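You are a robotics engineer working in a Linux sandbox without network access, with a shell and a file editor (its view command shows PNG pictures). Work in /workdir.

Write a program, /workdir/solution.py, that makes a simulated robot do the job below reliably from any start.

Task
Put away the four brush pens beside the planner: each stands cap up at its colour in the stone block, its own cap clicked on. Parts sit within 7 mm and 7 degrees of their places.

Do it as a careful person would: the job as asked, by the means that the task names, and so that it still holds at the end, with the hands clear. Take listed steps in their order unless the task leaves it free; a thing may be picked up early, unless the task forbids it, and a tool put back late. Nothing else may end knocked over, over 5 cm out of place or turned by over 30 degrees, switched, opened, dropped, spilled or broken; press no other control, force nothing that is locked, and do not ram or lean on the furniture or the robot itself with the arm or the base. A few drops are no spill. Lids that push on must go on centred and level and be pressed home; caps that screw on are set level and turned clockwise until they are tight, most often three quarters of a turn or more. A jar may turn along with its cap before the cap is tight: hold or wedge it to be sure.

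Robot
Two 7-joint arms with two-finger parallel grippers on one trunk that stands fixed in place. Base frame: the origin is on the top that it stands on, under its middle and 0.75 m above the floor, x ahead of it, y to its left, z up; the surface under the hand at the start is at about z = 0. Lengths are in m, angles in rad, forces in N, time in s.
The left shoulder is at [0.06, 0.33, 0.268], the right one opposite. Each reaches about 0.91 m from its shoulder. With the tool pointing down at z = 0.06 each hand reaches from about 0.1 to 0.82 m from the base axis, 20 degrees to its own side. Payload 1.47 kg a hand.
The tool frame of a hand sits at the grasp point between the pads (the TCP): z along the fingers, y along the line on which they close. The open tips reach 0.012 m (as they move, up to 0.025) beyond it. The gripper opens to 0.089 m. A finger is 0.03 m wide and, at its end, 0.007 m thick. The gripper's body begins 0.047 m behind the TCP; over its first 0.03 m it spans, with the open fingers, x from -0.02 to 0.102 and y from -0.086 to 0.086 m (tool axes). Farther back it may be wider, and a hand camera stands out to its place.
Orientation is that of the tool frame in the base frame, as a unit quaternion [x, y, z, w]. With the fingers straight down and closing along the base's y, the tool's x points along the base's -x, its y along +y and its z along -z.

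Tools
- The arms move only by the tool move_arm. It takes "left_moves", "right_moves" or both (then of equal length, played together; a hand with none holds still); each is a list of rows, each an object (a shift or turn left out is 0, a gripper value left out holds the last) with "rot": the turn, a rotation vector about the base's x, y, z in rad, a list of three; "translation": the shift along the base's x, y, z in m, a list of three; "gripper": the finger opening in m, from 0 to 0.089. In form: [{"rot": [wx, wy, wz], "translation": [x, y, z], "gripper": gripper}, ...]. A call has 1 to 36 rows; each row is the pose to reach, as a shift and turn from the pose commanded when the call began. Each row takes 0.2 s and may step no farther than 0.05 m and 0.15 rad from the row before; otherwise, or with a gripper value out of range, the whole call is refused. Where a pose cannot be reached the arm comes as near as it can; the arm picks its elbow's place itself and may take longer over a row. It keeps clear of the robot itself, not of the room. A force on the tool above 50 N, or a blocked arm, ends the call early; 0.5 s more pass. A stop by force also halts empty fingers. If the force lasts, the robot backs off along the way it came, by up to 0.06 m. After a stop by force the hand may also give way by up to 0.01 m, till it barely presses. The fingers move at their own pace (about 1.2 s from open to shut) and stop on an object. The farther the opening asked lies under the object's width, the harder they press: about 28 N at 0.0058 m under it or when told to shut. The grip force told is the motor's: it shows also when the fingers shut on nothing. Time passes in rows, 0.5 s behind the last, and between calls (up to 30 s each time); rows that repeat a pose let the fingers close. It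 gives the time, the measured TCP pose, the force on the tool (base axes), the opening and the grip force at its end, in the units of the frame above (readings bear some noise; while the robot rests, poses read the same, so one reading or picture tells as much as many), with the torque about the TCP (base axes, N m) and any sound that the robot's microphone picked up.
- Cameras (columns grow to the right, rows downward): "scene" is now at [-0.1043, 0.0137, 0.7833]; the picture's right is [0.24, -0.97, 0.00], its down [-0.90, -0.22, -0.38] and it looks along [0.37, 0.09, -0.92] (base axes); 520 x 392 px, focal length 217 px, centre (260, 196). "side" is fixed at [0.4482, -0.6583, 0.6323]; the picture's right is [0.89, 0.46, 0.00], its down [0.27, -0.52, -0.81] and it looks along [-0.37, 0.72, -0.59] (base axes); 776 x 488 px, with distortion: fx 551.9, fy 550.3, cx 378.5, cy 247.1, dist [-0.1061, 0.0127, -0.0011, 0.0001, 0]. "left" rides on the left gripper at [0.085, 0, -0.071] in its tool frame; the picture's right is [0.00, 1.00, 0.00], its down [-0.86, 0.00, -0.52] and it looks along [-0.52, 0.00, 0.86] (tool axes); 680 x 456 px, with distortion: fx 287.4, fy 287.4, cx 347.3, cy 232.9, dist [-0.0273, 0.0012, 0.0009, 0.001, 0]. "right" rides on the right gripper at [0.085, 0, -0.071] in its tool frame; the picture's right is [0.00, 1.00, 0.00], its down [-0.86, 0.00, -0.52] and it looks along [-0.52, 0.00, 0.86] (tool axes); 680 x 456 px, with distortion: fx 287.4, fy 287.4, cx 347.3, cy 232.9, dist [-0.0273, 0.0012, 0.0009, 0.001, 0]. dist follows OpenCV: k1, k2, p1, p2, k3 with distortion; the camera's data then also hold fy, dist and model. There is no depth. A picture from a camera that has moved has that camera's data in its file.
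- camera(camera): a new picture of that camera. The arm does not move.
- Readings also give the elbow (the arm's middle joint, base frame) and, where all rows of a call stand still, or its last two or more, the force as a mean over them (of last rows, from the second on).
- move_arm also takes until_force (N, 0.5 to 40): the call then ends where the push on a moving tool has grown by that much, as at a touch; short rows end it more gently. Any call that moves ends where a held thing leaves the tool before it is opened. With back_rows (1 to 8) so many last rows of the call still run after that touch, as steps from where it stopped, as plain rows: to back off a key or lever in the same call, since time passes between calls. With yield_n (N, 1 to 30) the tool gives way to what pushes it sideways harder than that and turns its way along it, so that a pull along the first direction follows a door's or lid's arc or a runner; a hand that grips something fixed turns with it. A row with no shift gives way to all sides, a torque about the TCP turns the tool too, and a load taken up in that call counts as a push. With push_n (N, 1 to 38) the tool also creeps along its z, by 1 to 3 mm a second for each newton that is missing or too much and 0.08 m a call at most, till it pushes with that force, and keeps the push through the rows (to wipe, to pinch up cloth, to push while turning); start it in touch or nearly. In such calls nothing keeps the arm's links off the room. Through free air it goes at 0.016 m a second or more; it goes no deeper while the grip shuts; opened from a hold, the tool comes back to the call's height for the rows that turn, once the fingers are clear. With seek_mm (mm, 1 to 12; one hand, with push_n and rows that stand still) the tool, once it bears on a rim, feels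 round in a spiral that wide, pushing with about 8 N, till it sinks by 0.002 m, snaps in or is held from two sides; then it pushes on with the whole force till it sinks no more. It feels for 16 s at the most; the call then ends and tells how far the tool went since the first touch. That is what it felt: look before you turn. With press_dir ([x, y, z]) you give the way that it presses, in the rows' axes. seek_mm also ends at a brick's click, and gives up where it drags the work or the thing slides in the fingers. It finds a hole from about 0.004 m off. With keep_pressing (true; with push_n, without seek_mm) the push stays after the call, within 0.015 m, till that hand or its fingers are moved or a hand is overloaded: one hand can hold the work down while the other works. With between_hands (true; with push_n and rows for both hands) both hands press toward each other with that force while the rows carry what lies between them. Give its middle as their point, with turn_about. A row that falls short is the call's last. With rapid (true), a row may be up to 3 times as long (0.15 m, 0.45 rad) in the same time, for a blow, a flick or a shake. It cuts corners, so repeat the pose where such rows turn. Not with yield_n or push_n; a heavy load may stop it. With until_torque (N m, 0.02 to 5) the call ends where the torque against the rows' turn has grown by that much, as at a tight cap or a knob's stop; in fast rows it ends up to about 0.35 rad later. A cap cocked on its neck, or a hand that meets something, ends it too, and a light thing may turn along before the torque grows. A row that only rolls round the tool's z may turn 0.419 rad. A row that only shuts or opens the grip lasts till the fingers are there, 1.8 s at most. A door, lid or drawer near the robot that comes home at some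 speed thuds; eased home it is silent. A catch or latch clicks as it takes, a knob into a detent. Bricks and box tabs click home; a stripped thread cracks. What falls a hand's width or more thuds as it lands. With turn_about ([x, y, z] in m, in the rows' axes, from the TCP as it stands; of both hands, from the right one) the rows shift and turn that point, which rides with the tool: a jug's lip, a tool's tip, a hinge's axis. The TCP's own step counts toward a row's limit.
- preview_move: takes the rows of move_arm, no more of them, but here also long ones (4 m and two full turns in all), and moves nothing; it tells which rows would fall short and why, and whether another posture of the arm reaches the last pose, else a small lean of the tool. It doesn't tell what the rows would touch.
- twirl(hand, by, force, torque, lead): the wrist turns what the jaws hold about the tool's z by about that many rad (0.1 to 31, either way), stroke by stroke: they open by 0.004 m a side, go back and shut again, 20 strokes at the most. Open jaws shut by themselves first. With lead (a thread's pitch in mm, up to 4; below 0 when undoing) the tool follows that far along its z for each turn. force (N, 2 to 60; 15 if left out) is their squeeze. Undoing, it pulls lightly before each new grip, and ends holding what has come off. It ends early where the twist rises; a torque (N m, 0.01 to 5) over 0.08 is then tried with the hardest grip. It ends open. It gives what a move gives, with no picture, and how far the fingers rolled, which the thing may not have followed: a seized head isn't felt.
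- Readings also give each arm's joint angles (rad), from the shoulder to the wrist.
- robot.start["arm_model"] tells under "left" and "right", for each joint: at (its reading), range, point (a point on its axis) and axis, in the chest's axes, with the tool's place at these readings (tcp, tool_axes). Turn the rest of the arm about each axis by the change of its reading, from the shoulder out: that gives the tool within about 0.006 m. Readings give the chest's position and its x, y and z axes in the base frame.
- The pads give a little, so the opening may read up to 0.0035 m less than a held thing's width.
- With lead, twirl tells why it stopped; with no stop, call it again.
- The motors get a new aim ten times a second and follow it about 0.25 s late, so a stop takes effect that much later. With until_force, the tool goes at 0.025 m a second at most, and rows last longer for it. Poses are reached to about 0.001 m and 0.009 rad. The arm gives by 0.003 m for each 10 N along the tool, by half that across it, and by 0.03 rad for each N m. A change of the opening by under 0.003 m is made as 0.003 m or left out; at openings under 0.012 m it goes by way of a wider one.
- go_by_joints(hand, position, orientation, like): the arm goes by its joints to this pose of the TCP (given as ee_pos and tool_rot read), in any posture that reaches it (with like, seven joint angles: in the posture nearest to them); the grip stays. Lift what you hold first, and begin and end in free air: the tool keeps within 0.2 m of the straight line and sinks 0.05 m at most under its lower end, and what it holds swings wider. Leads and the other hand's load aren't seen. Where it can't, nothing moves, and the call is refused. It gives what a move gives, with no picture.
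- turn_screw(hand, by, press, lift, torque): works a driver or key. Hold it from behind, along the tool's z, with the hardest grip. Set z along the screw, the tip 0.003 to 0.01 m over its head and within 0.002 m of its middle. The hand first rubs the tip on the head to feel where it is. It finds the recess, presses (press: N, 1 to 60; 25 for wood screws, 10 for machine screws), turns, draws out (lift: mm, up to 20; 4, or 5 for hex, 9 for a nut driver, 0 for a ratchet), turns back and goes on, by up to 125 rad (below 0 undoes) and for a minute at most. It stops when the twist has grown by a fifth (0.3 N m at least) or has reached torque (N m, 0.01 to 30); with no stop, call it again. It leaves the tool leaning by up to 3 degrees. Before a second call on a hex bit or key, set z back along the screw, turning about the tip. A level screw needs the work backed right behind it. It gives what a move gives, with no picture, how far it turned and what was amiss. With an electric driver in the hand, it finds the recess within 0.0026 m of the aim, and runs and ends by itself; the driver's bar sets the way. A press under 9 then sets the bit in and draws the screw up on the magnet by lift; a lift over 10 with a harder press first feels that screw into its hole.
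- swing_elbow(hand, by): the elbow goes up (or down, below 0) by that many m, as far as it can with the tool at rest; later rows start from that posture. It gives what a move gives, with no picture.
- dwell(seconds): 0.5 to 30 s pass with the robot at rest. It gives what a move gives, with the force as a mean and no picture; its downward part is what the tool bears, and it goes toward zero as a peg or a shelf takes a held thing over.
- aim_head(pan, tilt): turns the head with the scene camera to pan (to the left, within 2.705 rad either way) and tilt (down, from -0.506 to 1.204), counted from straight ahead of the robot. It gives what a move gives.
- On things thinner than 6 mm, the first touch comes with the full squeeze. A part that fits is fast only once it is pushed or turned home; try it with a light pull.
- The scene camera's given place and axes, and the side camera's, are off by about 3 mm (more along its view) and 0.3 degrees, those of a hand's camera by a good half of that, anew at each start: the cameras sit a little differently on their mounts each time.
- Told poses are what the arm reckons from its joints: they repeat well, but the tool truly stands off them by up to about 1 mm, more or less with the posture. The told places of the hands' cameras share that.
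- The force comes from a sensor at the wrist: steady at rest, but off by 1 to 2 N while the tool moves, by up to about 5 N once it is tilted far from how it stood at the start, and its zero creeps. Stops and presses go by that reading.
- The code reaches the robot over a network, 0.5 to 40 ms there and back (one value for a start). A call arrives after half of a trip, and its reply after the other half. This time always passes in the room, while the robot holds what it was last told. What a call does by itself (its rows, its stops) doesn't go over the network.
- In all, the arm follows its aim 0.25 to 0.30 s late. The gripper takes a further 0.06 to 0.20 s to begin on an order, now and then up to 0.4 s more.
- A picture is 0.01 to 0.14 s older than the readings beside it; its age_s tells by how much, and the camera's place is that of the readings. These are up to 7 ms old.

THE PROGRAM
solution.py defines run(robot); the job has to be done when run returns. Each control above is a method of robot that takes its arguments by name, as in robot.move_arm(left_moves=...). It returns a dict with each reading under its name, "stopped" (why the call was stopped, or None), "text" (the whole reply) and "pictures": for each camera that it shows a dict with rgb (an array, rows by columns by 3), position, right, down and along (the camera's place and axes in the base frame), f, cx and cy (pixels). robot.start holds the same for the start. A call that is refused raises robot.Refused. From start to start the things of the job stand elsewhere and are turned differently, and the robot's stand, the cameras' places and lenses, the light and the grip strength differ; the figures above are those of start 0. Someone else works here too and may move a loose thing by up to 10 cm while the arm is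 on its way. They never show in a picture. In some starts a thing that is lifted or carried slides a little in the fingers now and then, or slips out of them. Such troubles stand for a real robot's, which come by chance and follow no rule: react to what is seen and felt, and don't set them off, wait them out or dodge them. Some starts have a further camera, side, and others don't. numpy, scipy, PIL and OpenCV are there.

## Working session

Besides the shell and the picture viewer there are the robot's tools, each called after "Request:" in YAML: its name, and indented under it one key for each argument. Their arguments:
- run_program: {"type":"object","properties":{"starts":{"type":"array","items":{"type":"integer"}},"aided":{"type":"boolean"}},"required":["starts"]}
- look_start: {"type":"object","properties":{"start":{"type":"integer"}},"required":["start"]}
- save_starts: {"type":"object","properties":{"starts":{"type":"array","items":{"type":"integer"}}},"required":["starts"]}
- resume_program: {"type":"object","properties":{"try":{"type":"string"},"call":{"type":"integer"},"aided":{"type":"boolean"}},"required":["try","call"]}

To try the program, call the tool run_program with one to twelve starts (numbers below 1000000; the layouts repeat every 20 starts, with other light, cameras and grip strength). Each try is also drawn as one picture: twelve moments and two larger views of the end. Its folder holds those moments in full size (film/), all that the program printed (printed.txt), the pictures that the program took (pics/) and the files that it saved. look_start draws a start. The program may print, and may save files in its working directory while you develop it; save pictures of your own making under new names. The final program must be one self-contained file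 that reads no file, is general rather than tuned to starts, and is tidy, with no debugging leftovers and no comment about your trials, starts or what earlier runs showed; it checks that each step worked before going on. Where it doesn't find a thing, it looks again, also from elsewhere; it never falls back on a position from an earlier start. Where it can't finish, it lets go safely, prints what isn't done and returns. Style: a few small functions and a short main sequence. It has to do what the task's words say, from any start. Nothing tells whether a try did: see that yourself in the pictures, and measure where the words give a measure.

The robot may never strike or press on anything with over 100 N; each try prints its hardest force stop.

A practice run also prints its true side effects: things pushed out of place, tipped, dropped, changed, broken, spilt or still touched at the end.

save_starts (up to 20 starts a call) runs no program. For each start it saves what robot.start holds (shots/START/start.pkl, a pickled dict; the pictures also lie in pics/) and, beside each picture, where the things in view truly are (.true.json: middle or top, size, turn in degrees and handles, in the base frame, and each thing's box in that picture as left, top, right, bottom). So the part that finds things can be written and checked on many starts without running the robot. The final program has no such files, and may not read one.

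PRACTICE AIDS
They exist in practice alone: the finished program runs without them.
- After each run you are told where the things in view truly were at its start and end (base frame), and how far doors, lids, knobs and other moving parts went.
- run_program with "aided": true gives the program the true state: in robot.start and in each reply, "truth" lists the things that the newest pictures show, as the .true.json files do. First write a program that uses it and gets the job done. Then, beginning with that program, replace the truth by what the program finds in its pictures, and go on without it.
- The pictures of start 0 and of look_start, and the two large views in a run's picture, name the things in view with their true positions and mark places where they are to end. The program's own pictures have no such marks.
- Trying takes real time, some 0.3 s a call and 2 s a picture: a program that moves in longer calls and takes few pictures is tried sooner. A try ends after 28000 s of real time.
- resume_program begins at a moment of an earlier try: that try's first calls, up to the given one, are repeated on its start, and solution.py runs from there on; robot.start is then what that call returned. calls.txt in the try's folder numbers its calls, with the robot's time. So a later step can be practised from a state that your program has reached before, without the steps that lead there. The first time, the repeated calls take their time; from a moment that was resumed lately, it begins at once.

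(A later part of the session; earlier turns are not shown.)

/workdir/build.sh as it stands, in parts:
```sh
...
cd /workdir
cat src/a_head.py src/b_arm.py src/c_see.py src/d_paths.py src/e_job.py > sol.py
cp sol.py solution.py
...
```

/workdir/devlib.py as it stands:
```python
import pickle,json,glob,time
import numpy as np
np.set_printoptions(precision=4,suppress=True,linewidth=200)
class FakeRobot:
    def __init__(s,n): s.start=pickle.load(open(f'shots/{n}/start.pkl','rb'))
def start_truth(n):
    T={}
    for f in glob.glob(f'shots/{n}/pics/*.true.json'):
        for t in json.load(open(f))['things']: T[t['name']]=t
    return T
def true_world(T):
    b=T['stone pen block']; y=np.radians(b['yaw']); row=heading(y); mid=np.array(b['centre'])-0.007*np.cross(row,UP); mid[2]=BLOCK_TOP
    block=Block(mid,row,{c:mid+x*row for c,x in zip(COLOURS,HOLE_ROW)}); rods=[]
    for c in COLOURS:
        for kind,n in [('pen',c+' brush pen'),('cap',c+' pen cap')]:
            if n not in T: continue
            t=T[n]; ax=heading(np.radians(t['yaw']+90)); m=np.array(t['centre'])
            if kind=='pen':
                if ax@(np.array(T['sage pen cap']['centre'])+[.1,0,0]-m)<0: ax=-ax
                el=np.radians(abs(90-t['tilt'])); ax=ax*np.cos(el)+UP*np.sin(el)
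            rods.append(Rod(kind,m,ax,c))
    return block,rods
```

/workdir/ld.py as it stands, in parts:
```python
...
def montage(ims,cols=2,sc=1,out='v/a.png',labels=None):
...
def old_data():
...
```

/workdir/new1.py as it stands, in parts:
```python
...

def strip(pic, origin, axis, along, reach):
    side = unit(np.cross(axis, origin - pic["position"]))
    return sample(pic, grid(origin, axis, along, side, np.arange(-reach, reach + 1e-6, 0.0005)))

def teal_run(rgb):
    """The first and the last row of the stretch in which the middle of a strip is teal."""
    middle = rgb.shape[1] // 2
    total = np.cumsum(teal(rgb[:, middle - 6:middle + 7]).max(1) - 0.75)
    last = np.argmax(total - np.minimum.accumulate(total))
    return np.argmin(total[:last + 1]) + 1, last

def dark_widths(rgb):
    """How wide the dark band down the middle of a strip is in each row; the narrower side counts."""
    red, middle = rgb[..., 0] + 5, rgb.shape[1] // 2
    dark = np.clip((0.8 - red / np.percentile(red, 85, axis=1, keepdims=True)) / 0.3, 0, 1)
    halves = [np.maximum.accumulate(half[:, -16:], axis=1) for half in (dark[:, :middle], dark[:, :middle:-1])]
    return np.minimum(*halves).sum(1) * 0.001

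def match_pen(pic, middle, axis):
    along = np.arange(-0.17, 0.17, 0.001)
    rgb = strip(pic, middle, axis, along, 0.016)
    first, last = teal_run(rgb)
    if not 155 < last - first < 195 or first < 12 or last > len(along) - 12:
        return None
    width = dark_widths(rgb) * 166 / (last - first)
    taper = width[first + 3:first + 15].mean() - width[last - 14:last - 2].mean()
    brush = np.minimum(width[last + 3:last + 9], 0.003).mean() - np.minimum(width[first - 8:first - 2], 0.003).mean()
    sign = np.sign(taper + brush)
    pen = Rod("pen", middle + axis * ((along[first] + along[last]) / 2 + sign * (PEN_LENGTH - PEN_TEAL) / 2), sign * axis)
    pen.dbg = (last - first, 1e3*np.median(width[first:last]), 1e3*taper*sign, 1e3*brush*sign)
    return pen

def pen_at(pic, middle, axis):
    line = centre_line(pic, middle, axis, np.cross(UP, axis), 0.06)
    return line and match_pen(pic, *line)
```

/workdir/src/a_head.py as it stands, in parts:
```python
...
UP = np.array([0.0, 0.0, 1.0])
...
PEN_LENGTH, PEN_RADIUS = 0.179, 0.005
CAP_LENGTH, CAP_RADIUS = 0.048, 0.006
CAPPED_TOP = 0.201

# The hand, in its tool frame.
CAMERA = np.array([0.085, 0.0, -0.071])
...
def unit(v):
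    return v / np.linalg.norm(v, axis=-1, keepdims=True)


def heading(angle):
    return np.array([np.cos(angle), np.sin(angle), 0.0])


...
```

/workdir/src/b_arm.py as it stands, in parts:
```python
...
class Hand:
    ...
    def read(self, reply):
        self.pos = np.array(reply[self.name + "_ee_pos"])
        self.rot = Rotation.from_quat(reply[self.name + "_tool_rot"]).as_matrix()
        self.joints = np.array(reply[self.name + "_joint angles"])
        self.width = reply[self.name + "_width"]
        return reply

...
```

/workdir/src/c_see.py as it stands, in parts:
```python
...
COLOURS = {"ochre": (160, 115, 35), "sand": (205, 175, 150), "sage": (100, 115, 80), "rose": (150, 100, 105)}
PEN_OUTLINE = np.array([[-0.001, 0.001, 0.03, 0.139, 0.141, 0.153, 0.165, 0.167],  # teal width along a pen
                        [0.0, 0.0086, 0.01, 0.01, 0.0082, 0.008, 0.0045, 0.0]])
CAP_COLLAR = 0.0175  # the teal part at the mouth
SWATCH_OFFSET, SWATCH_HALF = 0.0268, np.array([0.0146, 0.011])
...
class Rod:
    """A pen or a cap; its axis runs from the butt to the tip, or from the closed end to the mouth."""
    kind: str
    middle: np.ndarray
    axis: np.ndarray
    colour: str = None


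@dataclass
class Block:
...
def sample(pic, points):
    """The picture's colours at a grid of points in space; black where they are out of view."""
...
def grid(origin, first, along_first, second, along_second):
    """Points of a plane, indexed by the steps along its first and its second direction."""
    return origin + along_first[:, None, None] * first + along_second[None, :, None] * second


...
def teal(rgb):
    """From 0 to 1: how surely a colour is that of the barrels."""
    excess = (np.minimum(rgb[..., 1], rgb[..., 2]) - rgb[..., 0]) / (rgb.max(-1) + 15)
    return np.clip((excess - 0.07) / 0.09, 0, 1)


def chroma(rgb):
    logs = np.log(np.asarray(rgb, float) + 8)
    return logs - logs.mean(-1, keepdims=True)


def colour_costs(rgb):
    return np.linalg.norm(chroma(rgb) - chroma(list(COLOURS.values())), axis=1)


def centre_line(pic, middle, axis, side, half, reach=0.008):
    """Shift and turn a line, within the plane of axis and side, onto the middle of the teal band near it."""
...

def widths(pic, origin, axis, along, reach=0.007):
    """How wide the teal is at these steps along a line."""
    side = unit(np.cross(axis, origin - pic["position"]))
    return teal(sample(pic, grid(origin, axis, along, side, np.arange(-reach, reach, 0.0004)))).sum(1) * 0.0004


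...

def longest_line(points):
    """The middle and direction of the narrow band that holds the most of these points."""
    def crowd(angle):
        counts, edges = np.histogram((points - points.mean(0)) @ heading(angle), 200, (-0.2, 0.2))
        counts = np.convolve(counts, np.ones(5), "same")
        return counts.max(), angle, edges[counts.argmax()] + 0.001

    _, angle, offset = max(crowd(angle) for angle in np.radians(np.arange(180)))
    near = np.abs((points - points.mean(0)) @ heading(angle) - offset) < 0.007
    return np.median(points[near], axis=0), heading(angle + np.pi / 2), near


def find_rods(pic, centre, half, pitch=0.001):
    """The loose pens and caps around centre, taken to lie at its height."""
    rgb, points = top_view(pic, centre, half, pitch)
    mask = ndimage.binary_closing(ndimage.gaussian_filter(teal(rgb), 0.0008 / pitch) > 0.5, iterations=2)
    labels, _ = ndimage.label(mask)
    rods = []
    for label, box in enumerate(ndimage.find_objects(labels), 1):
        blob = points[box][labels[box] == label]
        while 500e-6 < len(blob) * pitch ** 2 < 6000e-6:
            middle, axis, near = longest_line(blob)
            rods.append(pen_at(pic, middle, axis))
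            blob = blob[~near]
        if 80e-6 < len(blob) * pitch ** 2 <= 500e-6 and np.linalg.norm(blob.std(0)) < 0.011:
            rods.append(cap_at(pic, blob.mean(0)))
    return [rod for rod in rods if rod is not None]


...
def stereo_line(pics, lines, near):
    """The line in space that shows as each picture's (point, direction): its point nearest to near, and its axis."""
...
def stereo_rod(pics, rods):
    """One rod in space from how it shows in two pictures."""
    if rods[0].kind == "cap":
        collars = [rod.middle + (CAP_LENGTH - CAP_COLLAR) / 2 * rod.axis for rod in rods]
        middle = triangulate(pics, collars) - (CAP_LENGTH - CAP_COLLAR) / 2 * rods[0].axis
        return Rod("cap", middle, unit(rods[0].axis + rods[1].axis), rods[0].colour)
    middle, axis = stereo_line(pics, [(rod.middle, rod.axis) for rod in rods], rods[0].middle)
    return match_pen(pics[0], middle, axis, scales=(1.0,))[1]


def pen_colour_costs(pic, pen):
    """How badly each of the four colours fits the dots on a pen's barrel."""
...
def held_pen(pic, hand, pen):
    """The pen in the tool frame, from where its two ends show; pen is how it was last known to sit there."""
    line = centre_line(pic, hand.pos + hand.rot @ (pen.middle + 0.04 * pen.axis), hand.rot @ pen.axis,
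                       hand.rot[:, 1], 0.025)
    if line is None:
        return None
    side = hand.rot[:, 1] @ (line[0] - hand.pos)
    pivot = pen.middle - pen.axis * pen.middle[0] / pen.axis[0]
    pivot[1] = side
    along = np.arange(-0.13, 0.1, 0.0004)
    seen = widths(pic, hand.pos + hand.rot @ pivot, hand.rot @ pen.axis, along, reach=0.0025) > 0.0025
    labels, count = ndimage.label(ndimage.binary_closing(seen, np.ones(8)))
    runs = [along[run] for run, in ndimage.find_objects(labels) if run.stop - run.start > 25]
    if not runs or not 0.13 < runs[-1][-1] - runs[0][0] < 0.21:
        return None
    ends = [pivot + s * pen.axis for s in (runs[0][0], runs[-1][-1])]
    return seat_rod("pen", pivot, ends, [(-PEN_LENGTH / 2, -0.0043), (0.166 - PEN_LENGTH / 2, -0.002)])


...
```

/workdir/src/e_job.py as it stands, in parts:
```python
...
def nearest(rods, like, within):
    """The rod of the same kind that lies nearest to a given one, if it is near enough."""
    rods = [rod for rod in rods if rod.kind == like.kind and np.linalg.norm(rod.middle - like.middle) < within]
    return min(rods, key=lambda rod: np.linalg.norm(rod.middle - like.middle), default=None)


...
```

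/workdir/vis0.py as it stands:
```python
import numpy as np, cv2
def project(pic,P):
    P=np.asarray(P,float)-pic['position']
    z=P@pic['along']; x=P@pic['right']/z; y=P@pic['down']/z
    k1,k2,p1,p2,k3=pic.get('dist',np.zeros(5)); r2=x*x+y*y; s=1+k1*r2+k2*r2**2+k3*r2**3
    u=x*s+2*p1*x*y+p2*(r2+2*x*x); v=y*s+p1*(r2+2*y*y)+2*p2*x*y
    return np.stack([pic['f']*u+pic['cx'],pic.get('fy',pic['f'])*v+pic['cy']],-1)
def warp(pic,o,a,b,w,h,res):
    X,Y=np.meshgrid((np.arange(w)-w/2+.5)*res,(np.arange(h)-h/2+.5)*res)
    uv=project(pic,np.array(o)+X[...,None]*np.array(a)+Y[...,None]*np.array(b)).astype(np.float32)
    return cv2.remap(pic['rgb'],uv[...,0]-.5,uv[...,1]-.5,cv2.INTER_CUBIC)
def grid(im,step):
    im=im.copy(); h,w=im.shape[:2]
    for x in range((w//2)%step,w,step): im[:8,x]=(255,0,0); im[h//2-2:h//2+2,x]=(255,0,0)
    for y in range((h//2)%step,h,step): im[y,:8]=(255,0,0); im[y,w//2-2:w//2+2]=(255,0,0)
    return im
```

View /workdir/v/a.png

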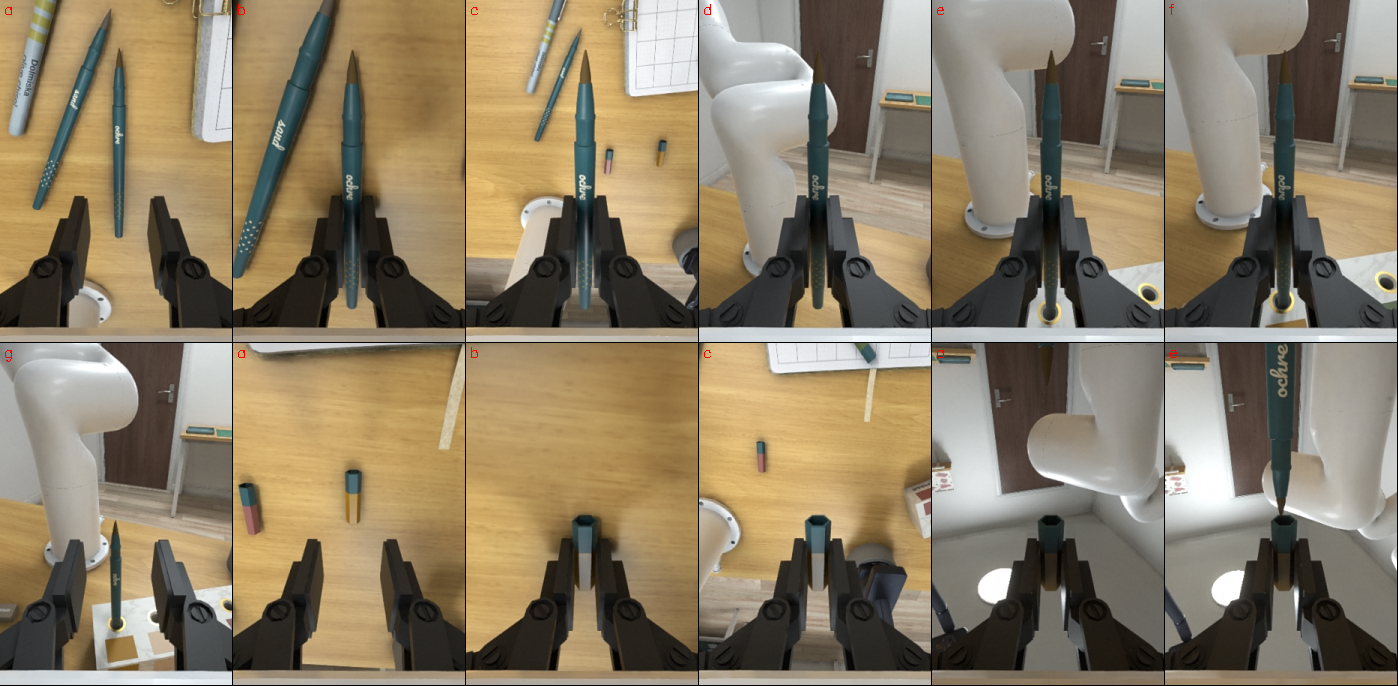

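```bash
cd /workdir; cp -r src src_v1; python3 - <<'E'
import re
s=open('src/c_see.py').read()
def swap(s,start,end,new):
    i=s.index(start); j=s.index(end,i); return s[:i]+new+s[j:]
s=swap(s,'PEN_OUTLINE =','CAP_COLLAR','PEN_TEAL = 0.166  # from the butt to the brush\n')
s=s.replace('''    axis: np.ndarray
    colour: str = None
''','''    axis: np.ndarray
    costs: np.ndarray = 0.0  # how badly each of the colours fits it
    colour: str = None
    sightings: int = 1
''')
s=swap(s,'def widths(','def longest_line','''def strip(pic, origin, axis, along, reach):
    """The colours on a band along a line, turned to face the camera, in steps of 0.5 mm across."""
    side = unit(np.cross(axis, origin - pic["position"]))
    return sample(pic, grid(origin, axis, along, side, np.arange(-reach, reach + 1e-6, 0.0005)))


def teal_run(rgb):
    """The first and the last row of the stretch in which the middle of a strip is teal."""
    middle = rgb.shape[1] // 2
    total = np.cumsum(teal(rgb[:, middle - 6:middle + 7]).max(1) - 0.75)
    last = np.argmax(total - np.minimum.accumulate(total))
    return np.argmin(total[:last + 1]) + 1, last


def dark_widths(rgb):
    """How wide the dark band down the middle of a strip is in each row; its narrower side counts."""
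    red, middle = rgb[..., 0] + 5, rgb.shape[1] // 2
    dark = np.clip((0.8 - red / np.percentile(red, 85, axis=1, keepdims=True)) / 0.3, 0, 1)
    halves = [np.maximum.accumulate(half[:, -16:], axis=1) for half in (dark[:, :middle], dark[:, :middle:-1])]
    return np.minimum(*halves).sum(1) * 0.001


def match_pen(pic, middle, axis):
    """The uncapped pen on this line, if there is one: a teal barrel with a dark brush beyond one end."""
    along = np.arange(-0.17, 0.17, 0.001)
    rgb = strip(pic, middle, axis, along, 0.016)
    first, last = teal_run(rgb)
    if not 145 < last - first < 200 or first < 10 or last > len(along) - 10 or not rgb[[first - 8, last + 8], 32].all():
        return None
    width = dark_widths(rgb) * PEN_TEAL / (along[last] - along[first])
    brush = np.minimum(width[last + 3:last + 9], 0.003).mean() - np.minimum(width[first - 8:first - 2], 0.003).mean()
    if not 0.0078 < np.median(width[first:last]) < 0.0128 or teal(rgb[first:last, [6, -7]]).mean(0).max() > 0.45:
        return None
    barrel = teal(rgb[:, 20:45]).sum(1) * 0.0005
    way = np.sign(brush + 0.5 * (barrel[first + 3:first + 13].mean() - barrel[last - 12:last - 2].mean()))
    return Rod("pen", middle + axis * (along[first] + along[last] + way * (PEN_LENGTH - PEN_TEAL)) / 2, way * axis)


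def pen_at(pic, middle, axis):
    line = centre_line(pic, middle, axis, np.cross(UP, axis), 0.06)
    return line and match_pen(pic, *line)


def cap_at(pic, collar):
    """The cap whose teal collar is here, if a body of one of the four colours joins it."""
    core, left, right = slice(16, 33), slice(0, 6), slice(-6, None)

    def view(angle, along):
        return strip(pic, collar, -heading(angle), along, 0.012)

    def stands_out(angle):
        logs = np.log(view(angle, np.arange(0.013, 0.0505, 0.0015)) + 8)
        body = logs[:14, core].mean(1)
        around = [logs[:14, left].mean(1), logs[:14, right].mean(1), logs[-3:, core].mean((0, 1))]
        contrast = [np.median(np.linalg.norm(body - other, axis=1)) for other in around]
        return min(contrast) + 0.2 * np.mean(contrast) - 2 * np.linalg.norm(body.std(0))

    def sharpness(angle):
        logs = np.log(view(angle, np.arange(-0.004, 0.034, 0.001)) + 8)
        return sum(np.square(np.diff(part.mean(0), axis=0)).sum() for part in (logs[:9], logs[16:]))

    rough = max(np.radians(np.arange(0, 360, 5)), key=stands_out)
    if stands_out(rough) < 0.08:
        return None
    angle = max(rough + np.radians(np.arange(-10, 10.1, 0.5)), key=sharpness)
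    facets = view(angle, np.arange(0.015, 0.034, 0.001))[:, 14:35].mean(0)
    body = facets[np.argsort(facets[:, 2])[:7]].mean(0)
    if colour_costs(body).min() > 0.35 or teal(body) > 0.2:
        return None
    return Rod("cap", collar - (CAP_LENGTH - CAP_COLLAR) / 2 * heading(angle), heading(angle), colour_costs(body))


''')
s=s.replace('if 80e-6 < len(blob) * pitch ** 2 <= 500e-6','if 40e-6 < len(blob) * pitch ** 2 <= 500e-6')
s=s.replace('''rods[0].axis + rods[1].axis), rods[0].colour)''','''rods[0].axis + rods[1].axis), rods[0].costs + rods[1].costs)''')
s=s.replace('''    middle, axis = stereo_line(pics, [(rod.middle, rod.axis) for rod in rods], rods[0].middle)
    return match_pen(pics[0], middle, axis, scales=(1.0,))[1]
''','''    pen = match_pen(pics[0], *stereo_line(pics, [(rod.middle, rod.axis) for rod in rods], rods[0].middle))
    if pen:
        pen.costs = sum(pen_colour_costs(pic, pen) for pic in pics)
    return pen
''')
s=s.replace('''    seen = widths(pic, hand.pos + hand.rot @ pivot, hand.rot @ pen.axis, along, reach=0.0025) > 0.0025
''','''    seen = teal(strip(pic, hand.pos + hand.rot @ pivot, hand.rot @ pen.axis, along, 0.0025)).mean(1) > 0.5
''').replace('(0.166 - PEN_LENGTH / 2, -0.002)','(PEN_TEAL - PEN_LENGTH / 2, -0.002)')
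open('src/c_see.py','w').write(s)
E
cat > t.py <<'E'
exec(open('ld.py').read())
from collections import Counter
C=Counter()
for name,args,rods in old_data():
    out=[]
    for x in find_rods(*args):
        t=nearest(rods,x,0.03)
        if t is None: out.append(f'FALSE {x.kind} {x.middle[:2].round(2)}'); C['false'+x.kind]+=1; continue
        C[x.kind]+=1
        if t.axis@x.axis<.95: out.append(f'DIR {t.kind} {t.colour} {t.axis@x.axis:.2f}')
        if x.kind=='cap' and list(COLOURS)[x.costs.argmin()]!=t.colour: out.append(f'COL {t.colour} {x.costs.round(2)}')
    if out: print(name,args[2],' | '.join(out))
print(C)
E
time python3 t.py
```

```text
008_start2 0.6 COL None [0.66 0.24 0.4  0.22] | COL None [0.11 0.7  0.72 0.76] | COL None [0.7  0.11 0.24 0.22] | COL None [0.82 0.19 0.02 0.36]
008_start2 0.6 COL None [0.66 0.25 0.41 0.22] | COL None [0.19 1.   1.01 1.05] | COL None [0.75 0.06 0.2  0.2 ] | COL None [0.93 0.2  0.11 0.35] | FALSE cap [0.67 0.19]
008_start2 0.22 DIR cap None 0.57 | COL None [0.76 0.05 0.19 0.21] | COL None [0.1  0.91 0.92 0.97] | FALSE cap [0.41 0.31]
008_start2 0.22 COL None [0.71 0.2  0.38 0.16] | COL None [0.09 0.9  0.91 0.95] | FALSE cap [0.44 0.32]
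008_start2 0.22 COL None [0.71 0.1  0.24 0.21]
008_start2 0.22 COL None [0.73 0.08 0.22 0.2 ]
008_start2 0.22 COL None [0.7  0.18 0.36 0.17] | COL None [0.02 0.8  0.82 0.85]
008_start2 0.22 COL None [0.7  0.21 0.38 0.17] | COL None [0.52 0.29 0.34 0.37]
008_start2 0.22 DIR cap None 0.91 | COL None [0.66 0.16 0.28 0.23] | COL None [0.08 0.89 0.91 0.95] | FALSE cap [0.41 0.31]
008_start2 0.22 COL None [0.69 0.21 0.38 0.18] | COL None [0.09 0.9  0.91 0.95] | FALSE cap [0.44 0.32]
008_start2 0.22 COL None [0.83 0.18 0.03 0.35]
008_start2 0.22 COL None [0.83 0.17 0.04 0.34]
008_start2 0.22 COL None [0.71 0.1  0.23 0.22]
008_start2 0.22 COL None [0.72 0.09 0.22 0.21]
008_start2 0.22 COL None [0.09 0.73 0.76 0.78] | COL None [0.82 0.17 0.03 0.35]
008_start2 0.22 COL None [0.84 0.17 0.04 0.34]
008_start2 0.22 COL None [0.71 0.1  0.23 0.22]
008_start2 0.22 COL None [0.72 0.09 0.22 0.21]
008_start3 0.6 COL None [0.04 0.77 0.79 0.83] | COL None [0.68 0.2  0.36 0.19] | COL None [0.75 0.06 0.2  0.21] | COL None [0.81 0.19 0.02 0.36] | FALSE cap [0.68 0.21]
008_start3 0.6 FALSE cap [0.23 0.23] | COL None [0.06 0.87 0.88 0.92] | COL None [0.65 0.23 0.39 0.22] | COL None [0.71 0.1  0.22 0.22] | COL None [0.91 0.16 0.12 0.3 ] | FALSE cap [0.65 0.2 ]
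008_start3 0.6 COL None [0.03 0.84 0.86 0.9 ] | COL None [0.66 0.25 0.41 0.22] | COL None [0.74 0.07 0.2  0.21] | COL None [0.87 0.17 0.06 0.34] | FALSE cap [0.66 0.12] | FALSE cap [0.66 0.15] | FALSE cap [0.66 0.19] | FALSE cap [0.66 0.22] | FALSE cap [0.66 0.11] | FALSE cap [0.66 0.13] | FALSE cap [0.66 0.17]
008_start3 0.6 COL None [0.09 0.9  0.91 0.95] | COL None [0.7  0.2  0.37 0.17] | FALSE cap [0.35 0.22] | COL None [0.77 0.2  0.06 0.37] | FALSE cap [0.78 0.24] | FALSE cap [0.76 0.16] | FALSE cap [0.79 0.13]
008_start3 0.6 COL None [0.13 0.68 0.72 0.74] | COL None [0.7  0.11 0.24 0.22] | COL None [0.85 0.16 0.05 0.33] | FALSE cap [ 0.38 -0.17]
008_start3 0.22 COL None [0.04 0.85 0.87 0.9 ] | COL None [0.69 0.22 0.39 0.18]
008_start3 0.22 COL None [0.02 0.81 0.83 0.86] | COL None [0.72 0.21 0.39 0.16]
s0l 0.6 FALSE cap [ 0.34 -0.08] | FALSE cap [0.34 0.32] | FALSE cap [0.36 0.36] | FALSE pen [0.68 0.2 ] | FALSE pen [0.67 0.31] | FALSE pen [0.68 0.22] | FALSE pen [0.67 0.28] | FALSE cap [0.73 0.25] | FALSE cap [0.73 0.33]
s0r 0.6 COL None [0.82 0.15 0.05 0.33]
s1l 0.6 COL None [0.81 0.19 0.02 0.36] | FALSE pen [0.74 0.16] | FALSE cap [0.78 0.18] | FALSE cap [0.81 0.16] | FALSE cap [0.78 0.28] | FALSE cap [0.78 0.2 ]
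s1r 0.6 DIR cap None 0.06 | COL None [0.66 0.15 0.23 0.27] | DIR cap None 0.27 | COL None [0.58 0.23 0.29 0.33] | COL None [0.88 0.19 0.07 0.35]
s2l 0.6 DIR cap None 0.03 | COL None [0.69 0.12 0.21 0.25] | DIR cap None 0.08 | COL None [0.55 0.27 0.32 0.35] | COL None [0.72 0.09 0.22 0.21] | COL None [0.83 0.18 0.02 0.35] | FALSE pen [0.73 0.15] | FALSE cap [0.78 0.16] | FALSE cap [0.78 0.18] | FALSE cap [0.78 0.28] | FALSE cap [0.78 0.2 ]
s2r 0.6 COL None [0.91 0.19 0.09 0.35]
s3l 0.6 FALSE cap [0.33 0.27] | FALSE cap [0.34 0.24] | COL None [0.86 0.18 0.05 0.34] | FALSE pen [0.73 0.1 ] | FALSE cap [0.8  0.11] | FALSE cap [0.78 0.15]
s3r 0.6 COL None [0.86 0.16 0.07 0.32]
s4l 0.6 FALSE cap [0.38 0.17] | FALSE pen [0.73 0.06] | FALSE cap [0.77 0.06] | FALSE cap [0.77 0.18] | FALSE cap [0.78 0.1 ]
s4r 0.6 DIR cap None 0.61 | COL None [0.56 0.25 0.34 0.32] | FALSE cap [ 0.35 -0.32] | DIR pen None -0.98 | FALSE cap [0.68 0.06]
s5l 0.6 COL None [0.81 0.18 0.02 0.36] | FALSE pen [0.73 0.15] | FALSE pen [0.72 0.17] | FALSE cap [0.78 0.18] | FALSE cap [0.78 0.16] | FALSE cap [0.78 0.28] | FALSE cap [0.78 0.2 ]
s5r 0.6 DIR cap None 0.03 | COL None [0.5  0.31 0.37 0.38] | DIR cap None -0.53 | COL None [0.48 0.33 0.4  0.4 ] | COL None [0.68 0.14 0.27 0.22] | COL None [0.84 0.12 0.09 0.28] | FALSE cap [0.65 0.27] | FALSE cap [0.65 0.15] | FALSE cap [0.77 0.28]
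s6l 0.6 DIR cap None -0.82 | COL None [0.55 0.26 0.32 0.36] | COL None [0.91 0.21 0.09 0.36] | FALSE cap [0.41 0.32] | FALSE pen [0.73 0.16] | FALSE cap [0.78 0.2 ] | FALSE cap [0.78 0.28]
s6r 0.6 DIR cap None 0.42 | COL None [0.55 0.26 0.31 0.35] | COL None [0.89 0.19 0.08 0.35]
s7l 0.6 COL None [0.86 0.16 0.07 0.32] | FALSE cap [0.68 0.21] | FALSE cap [0.77 0.1 ] | FALSE cap [0.78 0.23] | FALSE cap [0.78 0.15]
s7r 0.6 DIR cap None 0.00 | COL None [0.58 0.23 0.3  0.32] | COL None [0.74 0.07 0.22 0.2 ] | COL None [0.91 0.17 0.12 0.31] | FALSE cap [0.78 0.14]
s8l 0.6 COL None [0.85 0.19 0.04 0.35] | FALSE cap [0.78 0.16] | FALSE cap [0.78 0.28] | FALSE cap [0.81 0.18]
s8r 0.6 DIR cap None 0.71 | COL None [0.54 0.27 0.34 0.35] | COL None [0.89 0.16 0.11 0.31]
s9l 0.6 COL None [0.83 0.23 0.02 0.4 ] | FALSE cap [0.41 0.41] | FALSE cap [0.81 0.36] | FALSE cap [0.78 0.28] | FALSE cap [0.81 0.33] | FALSE cap [0.81 0.26] | FALSE cap [0.79 0.38] | FALSE cap [0.79 0.3 ] | FALSE cap [ 0.88 -0.32]
s9r 0.6 DIR cap None 0.45 | COL None [0.55 0.27 0.31 0.37] | COL None [0.93 0.21 0.12 0.35] | FALSE cap [0.41 0.4 ] | FALSE cap [ 0.59 -0.49] | FALSE cap [ 0.84 -0.14]
s10l 0.6 COL None [0.82 0.18 0.02 0.36] | FALSE cap [0.78 0.22] | FALSE cap [0.81 0.2 ] | FALSE cap [0.78 0.24] | FALSE cap [0.78 0.33]
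s10r 0.6 FALSE cap [0.34 0.31] | FALSE cap [0.39 0.34] | FALSE cap [0.8  0.32] | FALSE cap [0.77 0.33]
s11l 0.6 DIR cap None 0.87 | COL None [1.01 0.21 0.24 0.29] | COL None [0.88 0.22 0.05 0.38] | FALSE cap [0.35 0.34] | FALSE cap [0.41 0.31] | FALSE cap [0.8  0.16] | FALSE cap [0.78 0.28] | FALSE cap [0.78 0.2 ] | FALSE cap [ 0.9  -0.38]
s11r 0.6 COL None [0.95 0.24 0.13 0.39] | FALSE cap [ 0.59 -0.61] | FALSE cap [ 0.84 -0.23]
s12l 0.6 COL None [0.8  0.18 0.03 0.36] | FALSE cap [ 0.4  -0.05] | FALSE pen [0.73 0.2 ] | FALSE pen [0.73 0.28] | FALSE pen [0.73 0.31] | FALSE pen [0.73 0.22] | FALSE cap [0.79 0.25] | FALSE cap [0.79 0.33]
s12r 0.6 COL None [0.82 0.17 0.03 0.35] | FALSE cap [0.82 0.26]
s13l 0.6 COL None [0.81 0.17 0.04 0.34] | FALSE cap [0.73 0.18] | FALSE cap [0.76 0.23] | FALSE cap [0.76 0.16] | FALSE cap [0.73 0.2 ] | FALSE cap [0.76 0.27]
s13r 0.6 FALSE cap [0.73 0.16] | FALSE cap [0.73 0.2 ]
s14l 0.6 COL None [0.73 0.18 0.1  0.35] | FALSE cap [0.81 0.31] | FALSE cap [0.81 0.21] | FALSE cap [0.82 0.23] | FALSE cap [0.79 0.33] | FALSE cap [0.79 0.24]
s14r 0.6 COL None [0.83 0.16 0.04 0.33] | FALSE cap [0.73 0.22]
s15l 0.6 COL None [0.77 0.05 0.18 0.22] | COL None [0.87 0.2  0.05 0.36] | FALSE cap [0.77 0.18] | FALSE cap [0.77 0.16] | FALSE cap [0.78 0.2 ] | FALSE cap [0.78 0.28]
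s15r 0.6 DIR cap None 0.87 | COL None [0.6  0.22 0.32 0.28] | COL None [0.08 0.88 0.91 0.93] | COL None [0.67 0.15 0.25 0.24] | FALSE cap [0.32 0.26] | FALSE cap [ 0.38 -0.13] | DIR pen None -0.97 | FALSE cap [0.66 0.28] | FALSE cap [0.68 0.16] | FALSE cap [0.77 0.22] | FALSE cap [0.77 0.24] | FALSE cap [0.78 0.29]
s16l 0.6 COL None [0.8  0.15 0.05 0.33] | FALSE cap [0.68 0.26] | FALSE cap [0.76 0.28] | FALSE cap [0.8  0.25] | FALSE cap [0.8  0.16] | FALSE cap [0.81 0.18] | FALSE cap [0.78 0.28] | FALSE cap [0.78 0.2 ]
s16r 0.6 DIR cap None 0.70 | COL None [0.53 0.28 0.34 0.36] | COL None [0.87 0.16 0.07 0.32]
s17l 0.6 COL None [0.72 0.1  0.19 0.25] | COL None [0.88 0.21 0.05 0.37] | FALSE cap [0.41 0.31] | FALSE pen [0.74 0.16] | FALSE cap [0.78 0.18] | FALSE cap [0.78 0.16] | FALSE cap [0.81 0.28] | FALSE cap [0.79 0.2 ]
s17r 0.6 DIR cap None 0.39 | COL None [0.49 0.32 0.37 0.4 ] | COL None [0.82 0.16 0.04 0.33] | FALSE cap [0.78 0.16]
s18l 0.6 DIR cap None 0.09 | COL None [0.59 0.22 0.28 0.32] | DIR cap None 0.09 | COL None [0.62 0.19 0.26 0.29] | COL None [0.74 0.07 0.22 0.2 ] | COL None [0.82 0.17 0.03 0.35] | FALSE cap [0.68 0.26] | FALSE cap [0.77 0.26] | FALSE cap [0.77 0.16] | FALSE cap [0.78 0.2 ] | FALSE cap [0.78 0.28]
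s18r 0.6 COL None [0.83 0.17 0.04 0.34] | FALSE cap [0.78 0.17]
s19l 0.6 COL None [0.9  0.22 0.07 0.38] | FALSE cap [0.3  0.34] | FALSE cap [0.36 0.31] | FALSE pen [0.68 0.15] | FALSE cap [0.68 0.43] | FALSE cap [0.68 0.43] | FALSE cap [0.73 0.28] | FALSE cap [0.76 0.19] | FALSE cap [ 0.79 -0.37]
s19r 0.6 COL None [0.83 0.16 0.04 0.34]
Counter({'falsecap': 142, 'cap': 113, 'pen': 112, 'falsepen': 17})
real	0m48.170s
user	0m46.746s
sys	0m2.522s
```

```bash
cd /workdir; sed -i 's/rods.append(Rod(kind,m,ax,c))/rods.append(Rod(kind,m,ax,colour=c))/' devlib.py; python3 - <<'E'
s=open('src/c_see.py').read()
s=s.replace('''        return min(contrast) + 0.2 * np.mean(contrast) - 2''','''        return min(*contrast, 0.6) + 0.2 * np.minimum(contrast, 0.6).mean() - 2''')
s=s.replace('''    labels, _ = ndimage.label(mask)
    rods = []''','''    labels, _ = ndimage.label(mask & (points[..., 0] < DESK_DEPTH))
    rods = []''')
open('src/c_see.py','w').write(s)
s=open('src/a_head.py').read()
s=s.replace("CAPPED_TOP = 0.201\n","CAPPED_TOP = 0.201\nDESK_DEPTH = 0.63  # the stores at the back of the desk are left alone\n")
open('src/a_head.py','w').write(s)
E
cat > t.py <<'E'
exec(open('ld.py').read())
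src=open('src/c_see.py').read(); src=src[src.index('def cap_at'):src.index('def longest_line')]
src=src.replace('< 0.08','< -1').replace('> 0.35','> 9').replace('    return Rod("cap", collar','    r=Rod("cap", collar')+'    r.dbg=(stands_out(rough),body,sharpness(angle)); return r\n'
exec(src.replace('\n\n\n','\n'))
from collections import defaultdict
R=defaultdict(list)
for name,args,rods in old_data():
    for x in find_rods(*args):
        if x.kind!='cap': continue
        t=nearest(rods,x,0.03)
        k='false' if t is None or t.axis@x.axis<.9 else t.colour
        R[k].append((x.dbg[0],*chroma(x.dbg[1]),x.dbg[1].max(),x.dbg[2], 0 if k=='false' else np.degrees(np.arccos(min(1,t.axis@x.axis)))))
for k,v in R.items():
    v=np.array(v); print(k,len(v)); print(np.percentile(v,[0,10,50,90,100],axis=0).round(2))
E
time python3 t.py
```

```text
rose 14
[[  0.21   0.18  -0.1   -0.27  62.73   0.59   0.  ]
 [  0.39   0.27  -0.1   -0.27  87.72   0.68   0.  ]
 [  0.55   0.32  -0.08  -0.24 109.18   1.64   0.5 ]
 [  0.65   0.34  -0.01  -0.22 132.31   2.03   1.85]
 [  0.68   0.35   0.02  -0.19 154.04   2.35  24.  ]]
ochre 17
[[  0.31   0.29   0.09  -0.95  73.85   0.62   0.  ]
 [  0.42   0.52   0.19  -0.88  98.64   0.82   0.3 ]
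 [  0.57   0.59   0.24  -0.83 119.85   1.58   1.  ]
 [  0.67   0.61   0.27  -0.72 142.32  13.75   4.  ]
 [  0.68   0.65   0.3   -0.38 161.    32.47  10.  ]]
sand 19
[[  0.48   0.15   0.01  -0.26 115.79   0.35   0.  ]
 [  0.55   0.17   0.02  -0.24 122.56   0.53   0.  ]
 [  0.68   0.2    0.02  -0.22 143.24   1.37   1.  ]
 [  0.7    0.22   0.03  -0.2  167.78   2.45   1.5 ]
 [  0.7    0.24   0.05  -0.19 208.97   2.85   2.  ]]
sage 45
[[  0.64  -0.05   0.07  -0.25  47.92   0.68   0.  ]
 [  0.65  -0.01   0.1   -0.19  67.32   0.88   0.  ]
 [  0.67   0.04   0.13  -0.16  87.24   1.24   0.5 ]
 [  0.69   0.05   0.15  -0.1  104.34   1.63   1.  ]
 [  0.7    0.1    0.17  -0.08 119.7    2.74   1.5 ]]
false 84
[[  0.01  -0.09   0.    -0.43   0.     0.25   0.  ]
 [  0.06  -0.04   0.05  -0.36  37.23   0.35   0.  ]
 [  0.36   0.15   0.06  -0.21  93.27   1.07   0.  ]
 [  0.5    0.28   0.09  -0.02 160.7   21.71   0.  ]
 [  0.55   0.34   0.11   0.02 204.12  28.35   0.  ]]
real	0m37.577s
user	0m36.136s
sys	0m2.662s
```

```bash
cd /workdir; cat > t.py <<'E'
exec(open('ld.py').read())
src=open('src/c_see.py').read(); src=src[src.index('def cap_at'):src.index('def longest_line')]
src=src.replace('< 0.08','< -1').replace('> 0.35','> 9').replace('    return Rod("cap", collar','    r=Rod("cap", collar')+'    r.dbg=(stands_out(rough),body,sharpness(angle)); return r\n'
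exec(src.replace('\n\n\n','\n'))
ims=[];lab=[]
for name,args,rods in old_data():
    for x in find_rods(*args):
        if x.kind!='cap': continue
        t=nearest(rods,x,0.03)
        if (t is None or t.axis@x.axis<.9) and x.dbg[0]>.25 or t and x.dbg[0]<.45 and t.axis@x.axis>.9:
            ims.append(strip(args[0],x.middle,x.axis,np.arange(-.045,.045,.0005),.02).transpose(1,0,2)); lab.append('%s %.2f %s'%(name[-4:],x.dbg[0],t.colour if t else ''))
montage(ims,7,1,labels=lab)
E
python3 t.py
```

```text
(no output)
```

View /workdir/v/a.png

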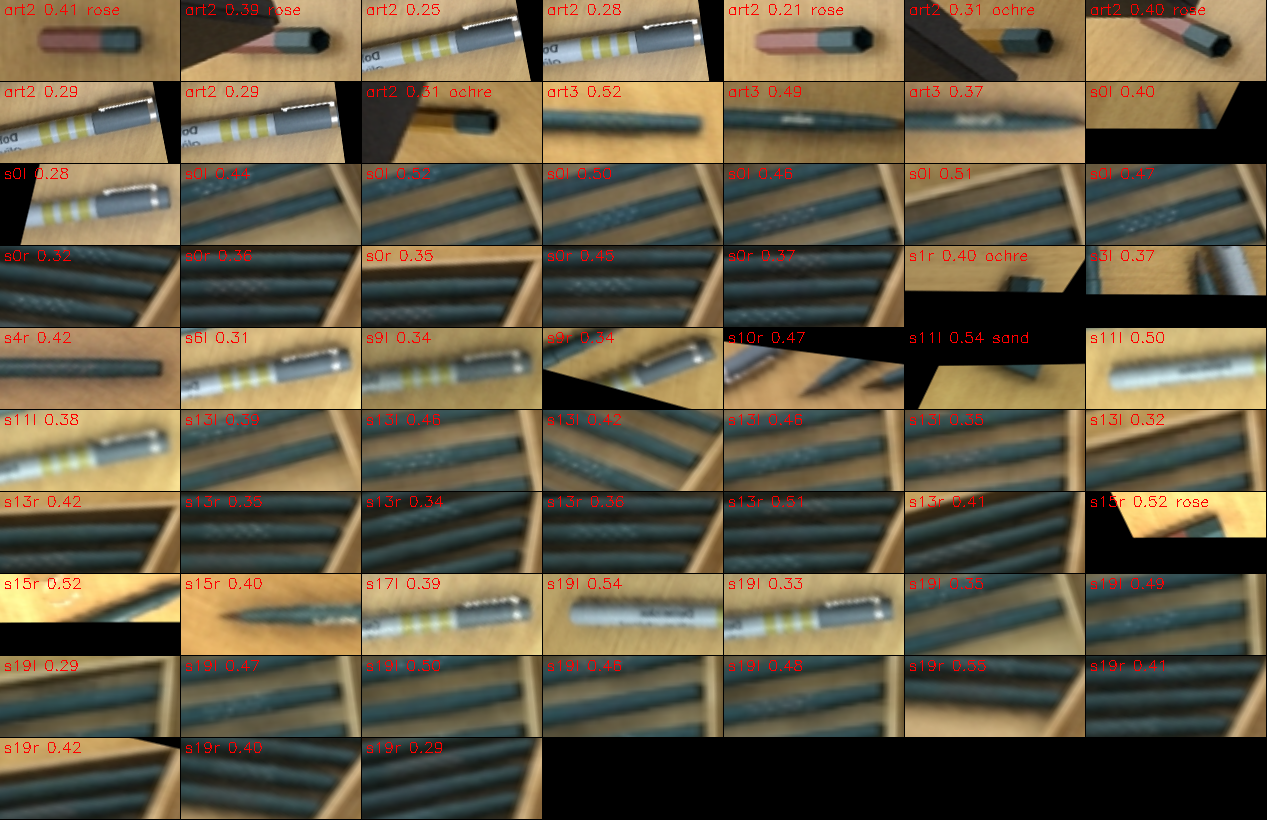

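```bash
cd /workdir; python3 - <<'E'
s=open('src/c_see.py').read()
def swap(s,start,end,new):
    i=s.index(start); j=s.index(end,i); return s[:i]+new+s[j:]
s=swap(s,'def cap_at(','def longest_line','''def cap_at(pic, collar):
    """The cap whose teal collar is here, if a body of one of the four colours joins it."""
    core = slice(15, 34)

    def view(angle, near, far):
        return strip(pic, collar, -heading(angle), np.arange(near, far, 0.001), 0.012)

    def stands_out(angle):
        logs = np.log(view(angle, 0.014, 0.052) + 8)
        profile = logs[:20].mean(0)
        around = [profile[:6].mean(0), profile[-6:].mean(0), logs[-4:, core].mean((0, 1))]
        contrast = np.minimum([np.linalg.norm(profile[core] - other, axis=1).mean() for other in around], 0.6)
        return contrast.min() + 0.2 * contrast.mean() - 2 * np.linalg.norm(logs[:20, core].std(0), axis=1).mean()

    def sharpness(angle):
        logs = np.log(view(angle, -0.004, 0.034) + 8)
        return sum(np.square(np.diff(part.mean(0), axis=0)).sum() for part in (logs[:9], logs[16:]))

    rough = max(np.radians(np.arange(0, 360, 5)), key=stands_out)
    angle = max(rough + np.radians(np.arange(-10, 10.1, 0.5)), key=sharpness)
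    body, band = view(angle, 0.015, 0.034)[:, core], view(angle, -0.004, 0.004)[:, core]
    matt = np.argsort(body[..., 2].mean(0))[:7]
    tint = np.log(body[:, matt].mean((0, 1)) + 8) - np.log(band[:, matt].mean((0, 1)) + 8)
    r = Rod("cap", collar - (CAP_LENGTH - CAP_COLLAR) / 2 * heading(angle), heading(angle), tint)
    r.dbg = (stands_out(rough), teal(body).mean(), teal(band).mean(), view(angle, -0.012, 0.042).max(-1).min(), *tint, *chroma(body[:, matt].mean((0, 1))))
    return r


''')
open('src/c_see.py','w').write(s)
E
cat > t.py <<'E'
exec(open('ld.py').read())
from collections import defaultdict
R=defaultdict(list)
for name,args,rods in old_data():
    for x in find_rods(*args):
        if x.kind!='cap' or x.dbg[3]==0 or x.dbg[1]>.2: continue
        t=nearest(rods,x,0.03)
        k='false' if t is None or t.axis@x.axis<.9 else t.colour
        if k=='false' and x.dbg[0]<0.2: continue
        R[k].append((*x.dbg, 0 if k=='false' else np.degrees(np.arccos(min(1,t.axis@x.axis)))))
for k,v in R.items():
    v=np.array(v); print(k,len(v)); print((np.percentile(v,[0,10,50,90,100],axis=0) if k!='false' else v).round(2))
E
time python3 t.py
```

```text
rose 13
[[ 0.07  0.    0.66  1.59  0.35 -0.09 -0.2   0.24 -0.11 -0.25  0.  ]
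 [ 0.34  0.    0.68  1.95  0.64  0.02 -0.13  0.27 -0.1  -0.24  0.  ]
 [ 0.53  0.    0.91 21.97  0.79  0.1  -0.02  0.32 -0.08 -0.22  0.5 ]
 [ 0.58  0.    0.99 43.26  0.85  0.18  0.08  0.33 -0.07 -0.2   1.4 ]
 [ 0.64  0.    1.   54.3   0.88  0.23  0.14  0.34 -0.05 -0.2   2.  ]]
ochre 14
[[ 0.18  0.    0.55  0.42  0.59  0.1  -0.92  0.3   0.09 -0.95  0.  ]
 [ 0.37  0.    0.71  1.39  0.79  0.24 -0.84  0.51  0.19 -0.88  0.15]
 [ 0.57  0.    0.93 12.6   0.92  0.3  -0.8   0.59  0.25 -0.84  0.75]
 [ 0.61  0.    1.   42.63  1.    0.34 -0.45  0.61  0.27 -0.71  3.85]
 [ 0.61  0.    1.   54.62  1.04  0.49 -0.34  0.65  0.3  -0.39  4.  ]]
sand 16
[[ 0.45  0.    0.73  2.21  0.97  0.57  0.35  0.15  0.01 -0.25  0.  ]
 [ 0.5   0.    0.8   4.35  1.08  0.66  0.43  0.17  0.02 -0.24  0.  ]
 [ 0.6   0.    0.93 32.35  1.14  0.69  0.46  0.19  0.02 -0.21  1.  ]
 [ 0.66  0.    0.98 55.7   1.18  0.74  0.52  0.22  0.03 -0.19  1.5 ]
 [ 0.66  0.    0.98 68.56  1.2   0.77  0.54  0.24  0.03 -0.19  2.  ]]
sage 44
[[ 0.6   0.    0.77  0.04  0.35  0.13 -0.31 -0.05  0.07 -0.25  0.  ]
 [ 0.62  0.    0.99  1.02  0.37  0.16 -0.2  -0.01  0.1  -0.19  0.  ]
 [ 0.65  0.    1.   43.34  0.41  0.2  -0.14  0.04  0.13 -0.16  0.5 ]
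 [ 0.67  0.    1.   74.63  0.47  0.22 -0.05  0.05  0.15 -0.1   1.  ]
 [ 0.67  0.    1.   90.75  0.5   0.25 -0.01  0.1   0.17 -0.08  1.5 ]]
false 7
[[ 0.3   0.05  0.46 56.22  0.06  0.07  0.06  0.02  0.04 -0.07  0.  ]
 [ 0.3   0.17  0.79 55.44  0.17 -0.04 -0.12 -0.02  0.04 -0.02  0.  ]
 [ 0.33  0.    0.43 20.16 -0.11 -0.27 -0.41  0.05  0.06 -0.12  0.  ]
 [ 0.21  0.    0.48 82.38  0.34  0.26 -0.01  0.07  0.11 -0.17  0.  ]
 [ 0.36  0.    0.58 19.09  0.04 -0.1  -0.24  0.03  0.06 -0.09  0.  ]
 [ 0.3   0.04  0.69 52.31  0.1  -0.09 -0.22  0.09  0.05 -0.14  0.  ]
 [ 0.33  0.1   0.54 74.22  0.3   0.09 -0.06  0.12  0.06 -0.19  0.  ]]
real	0m27.292s
user	0m26.365s
sys	0m2.044s
```

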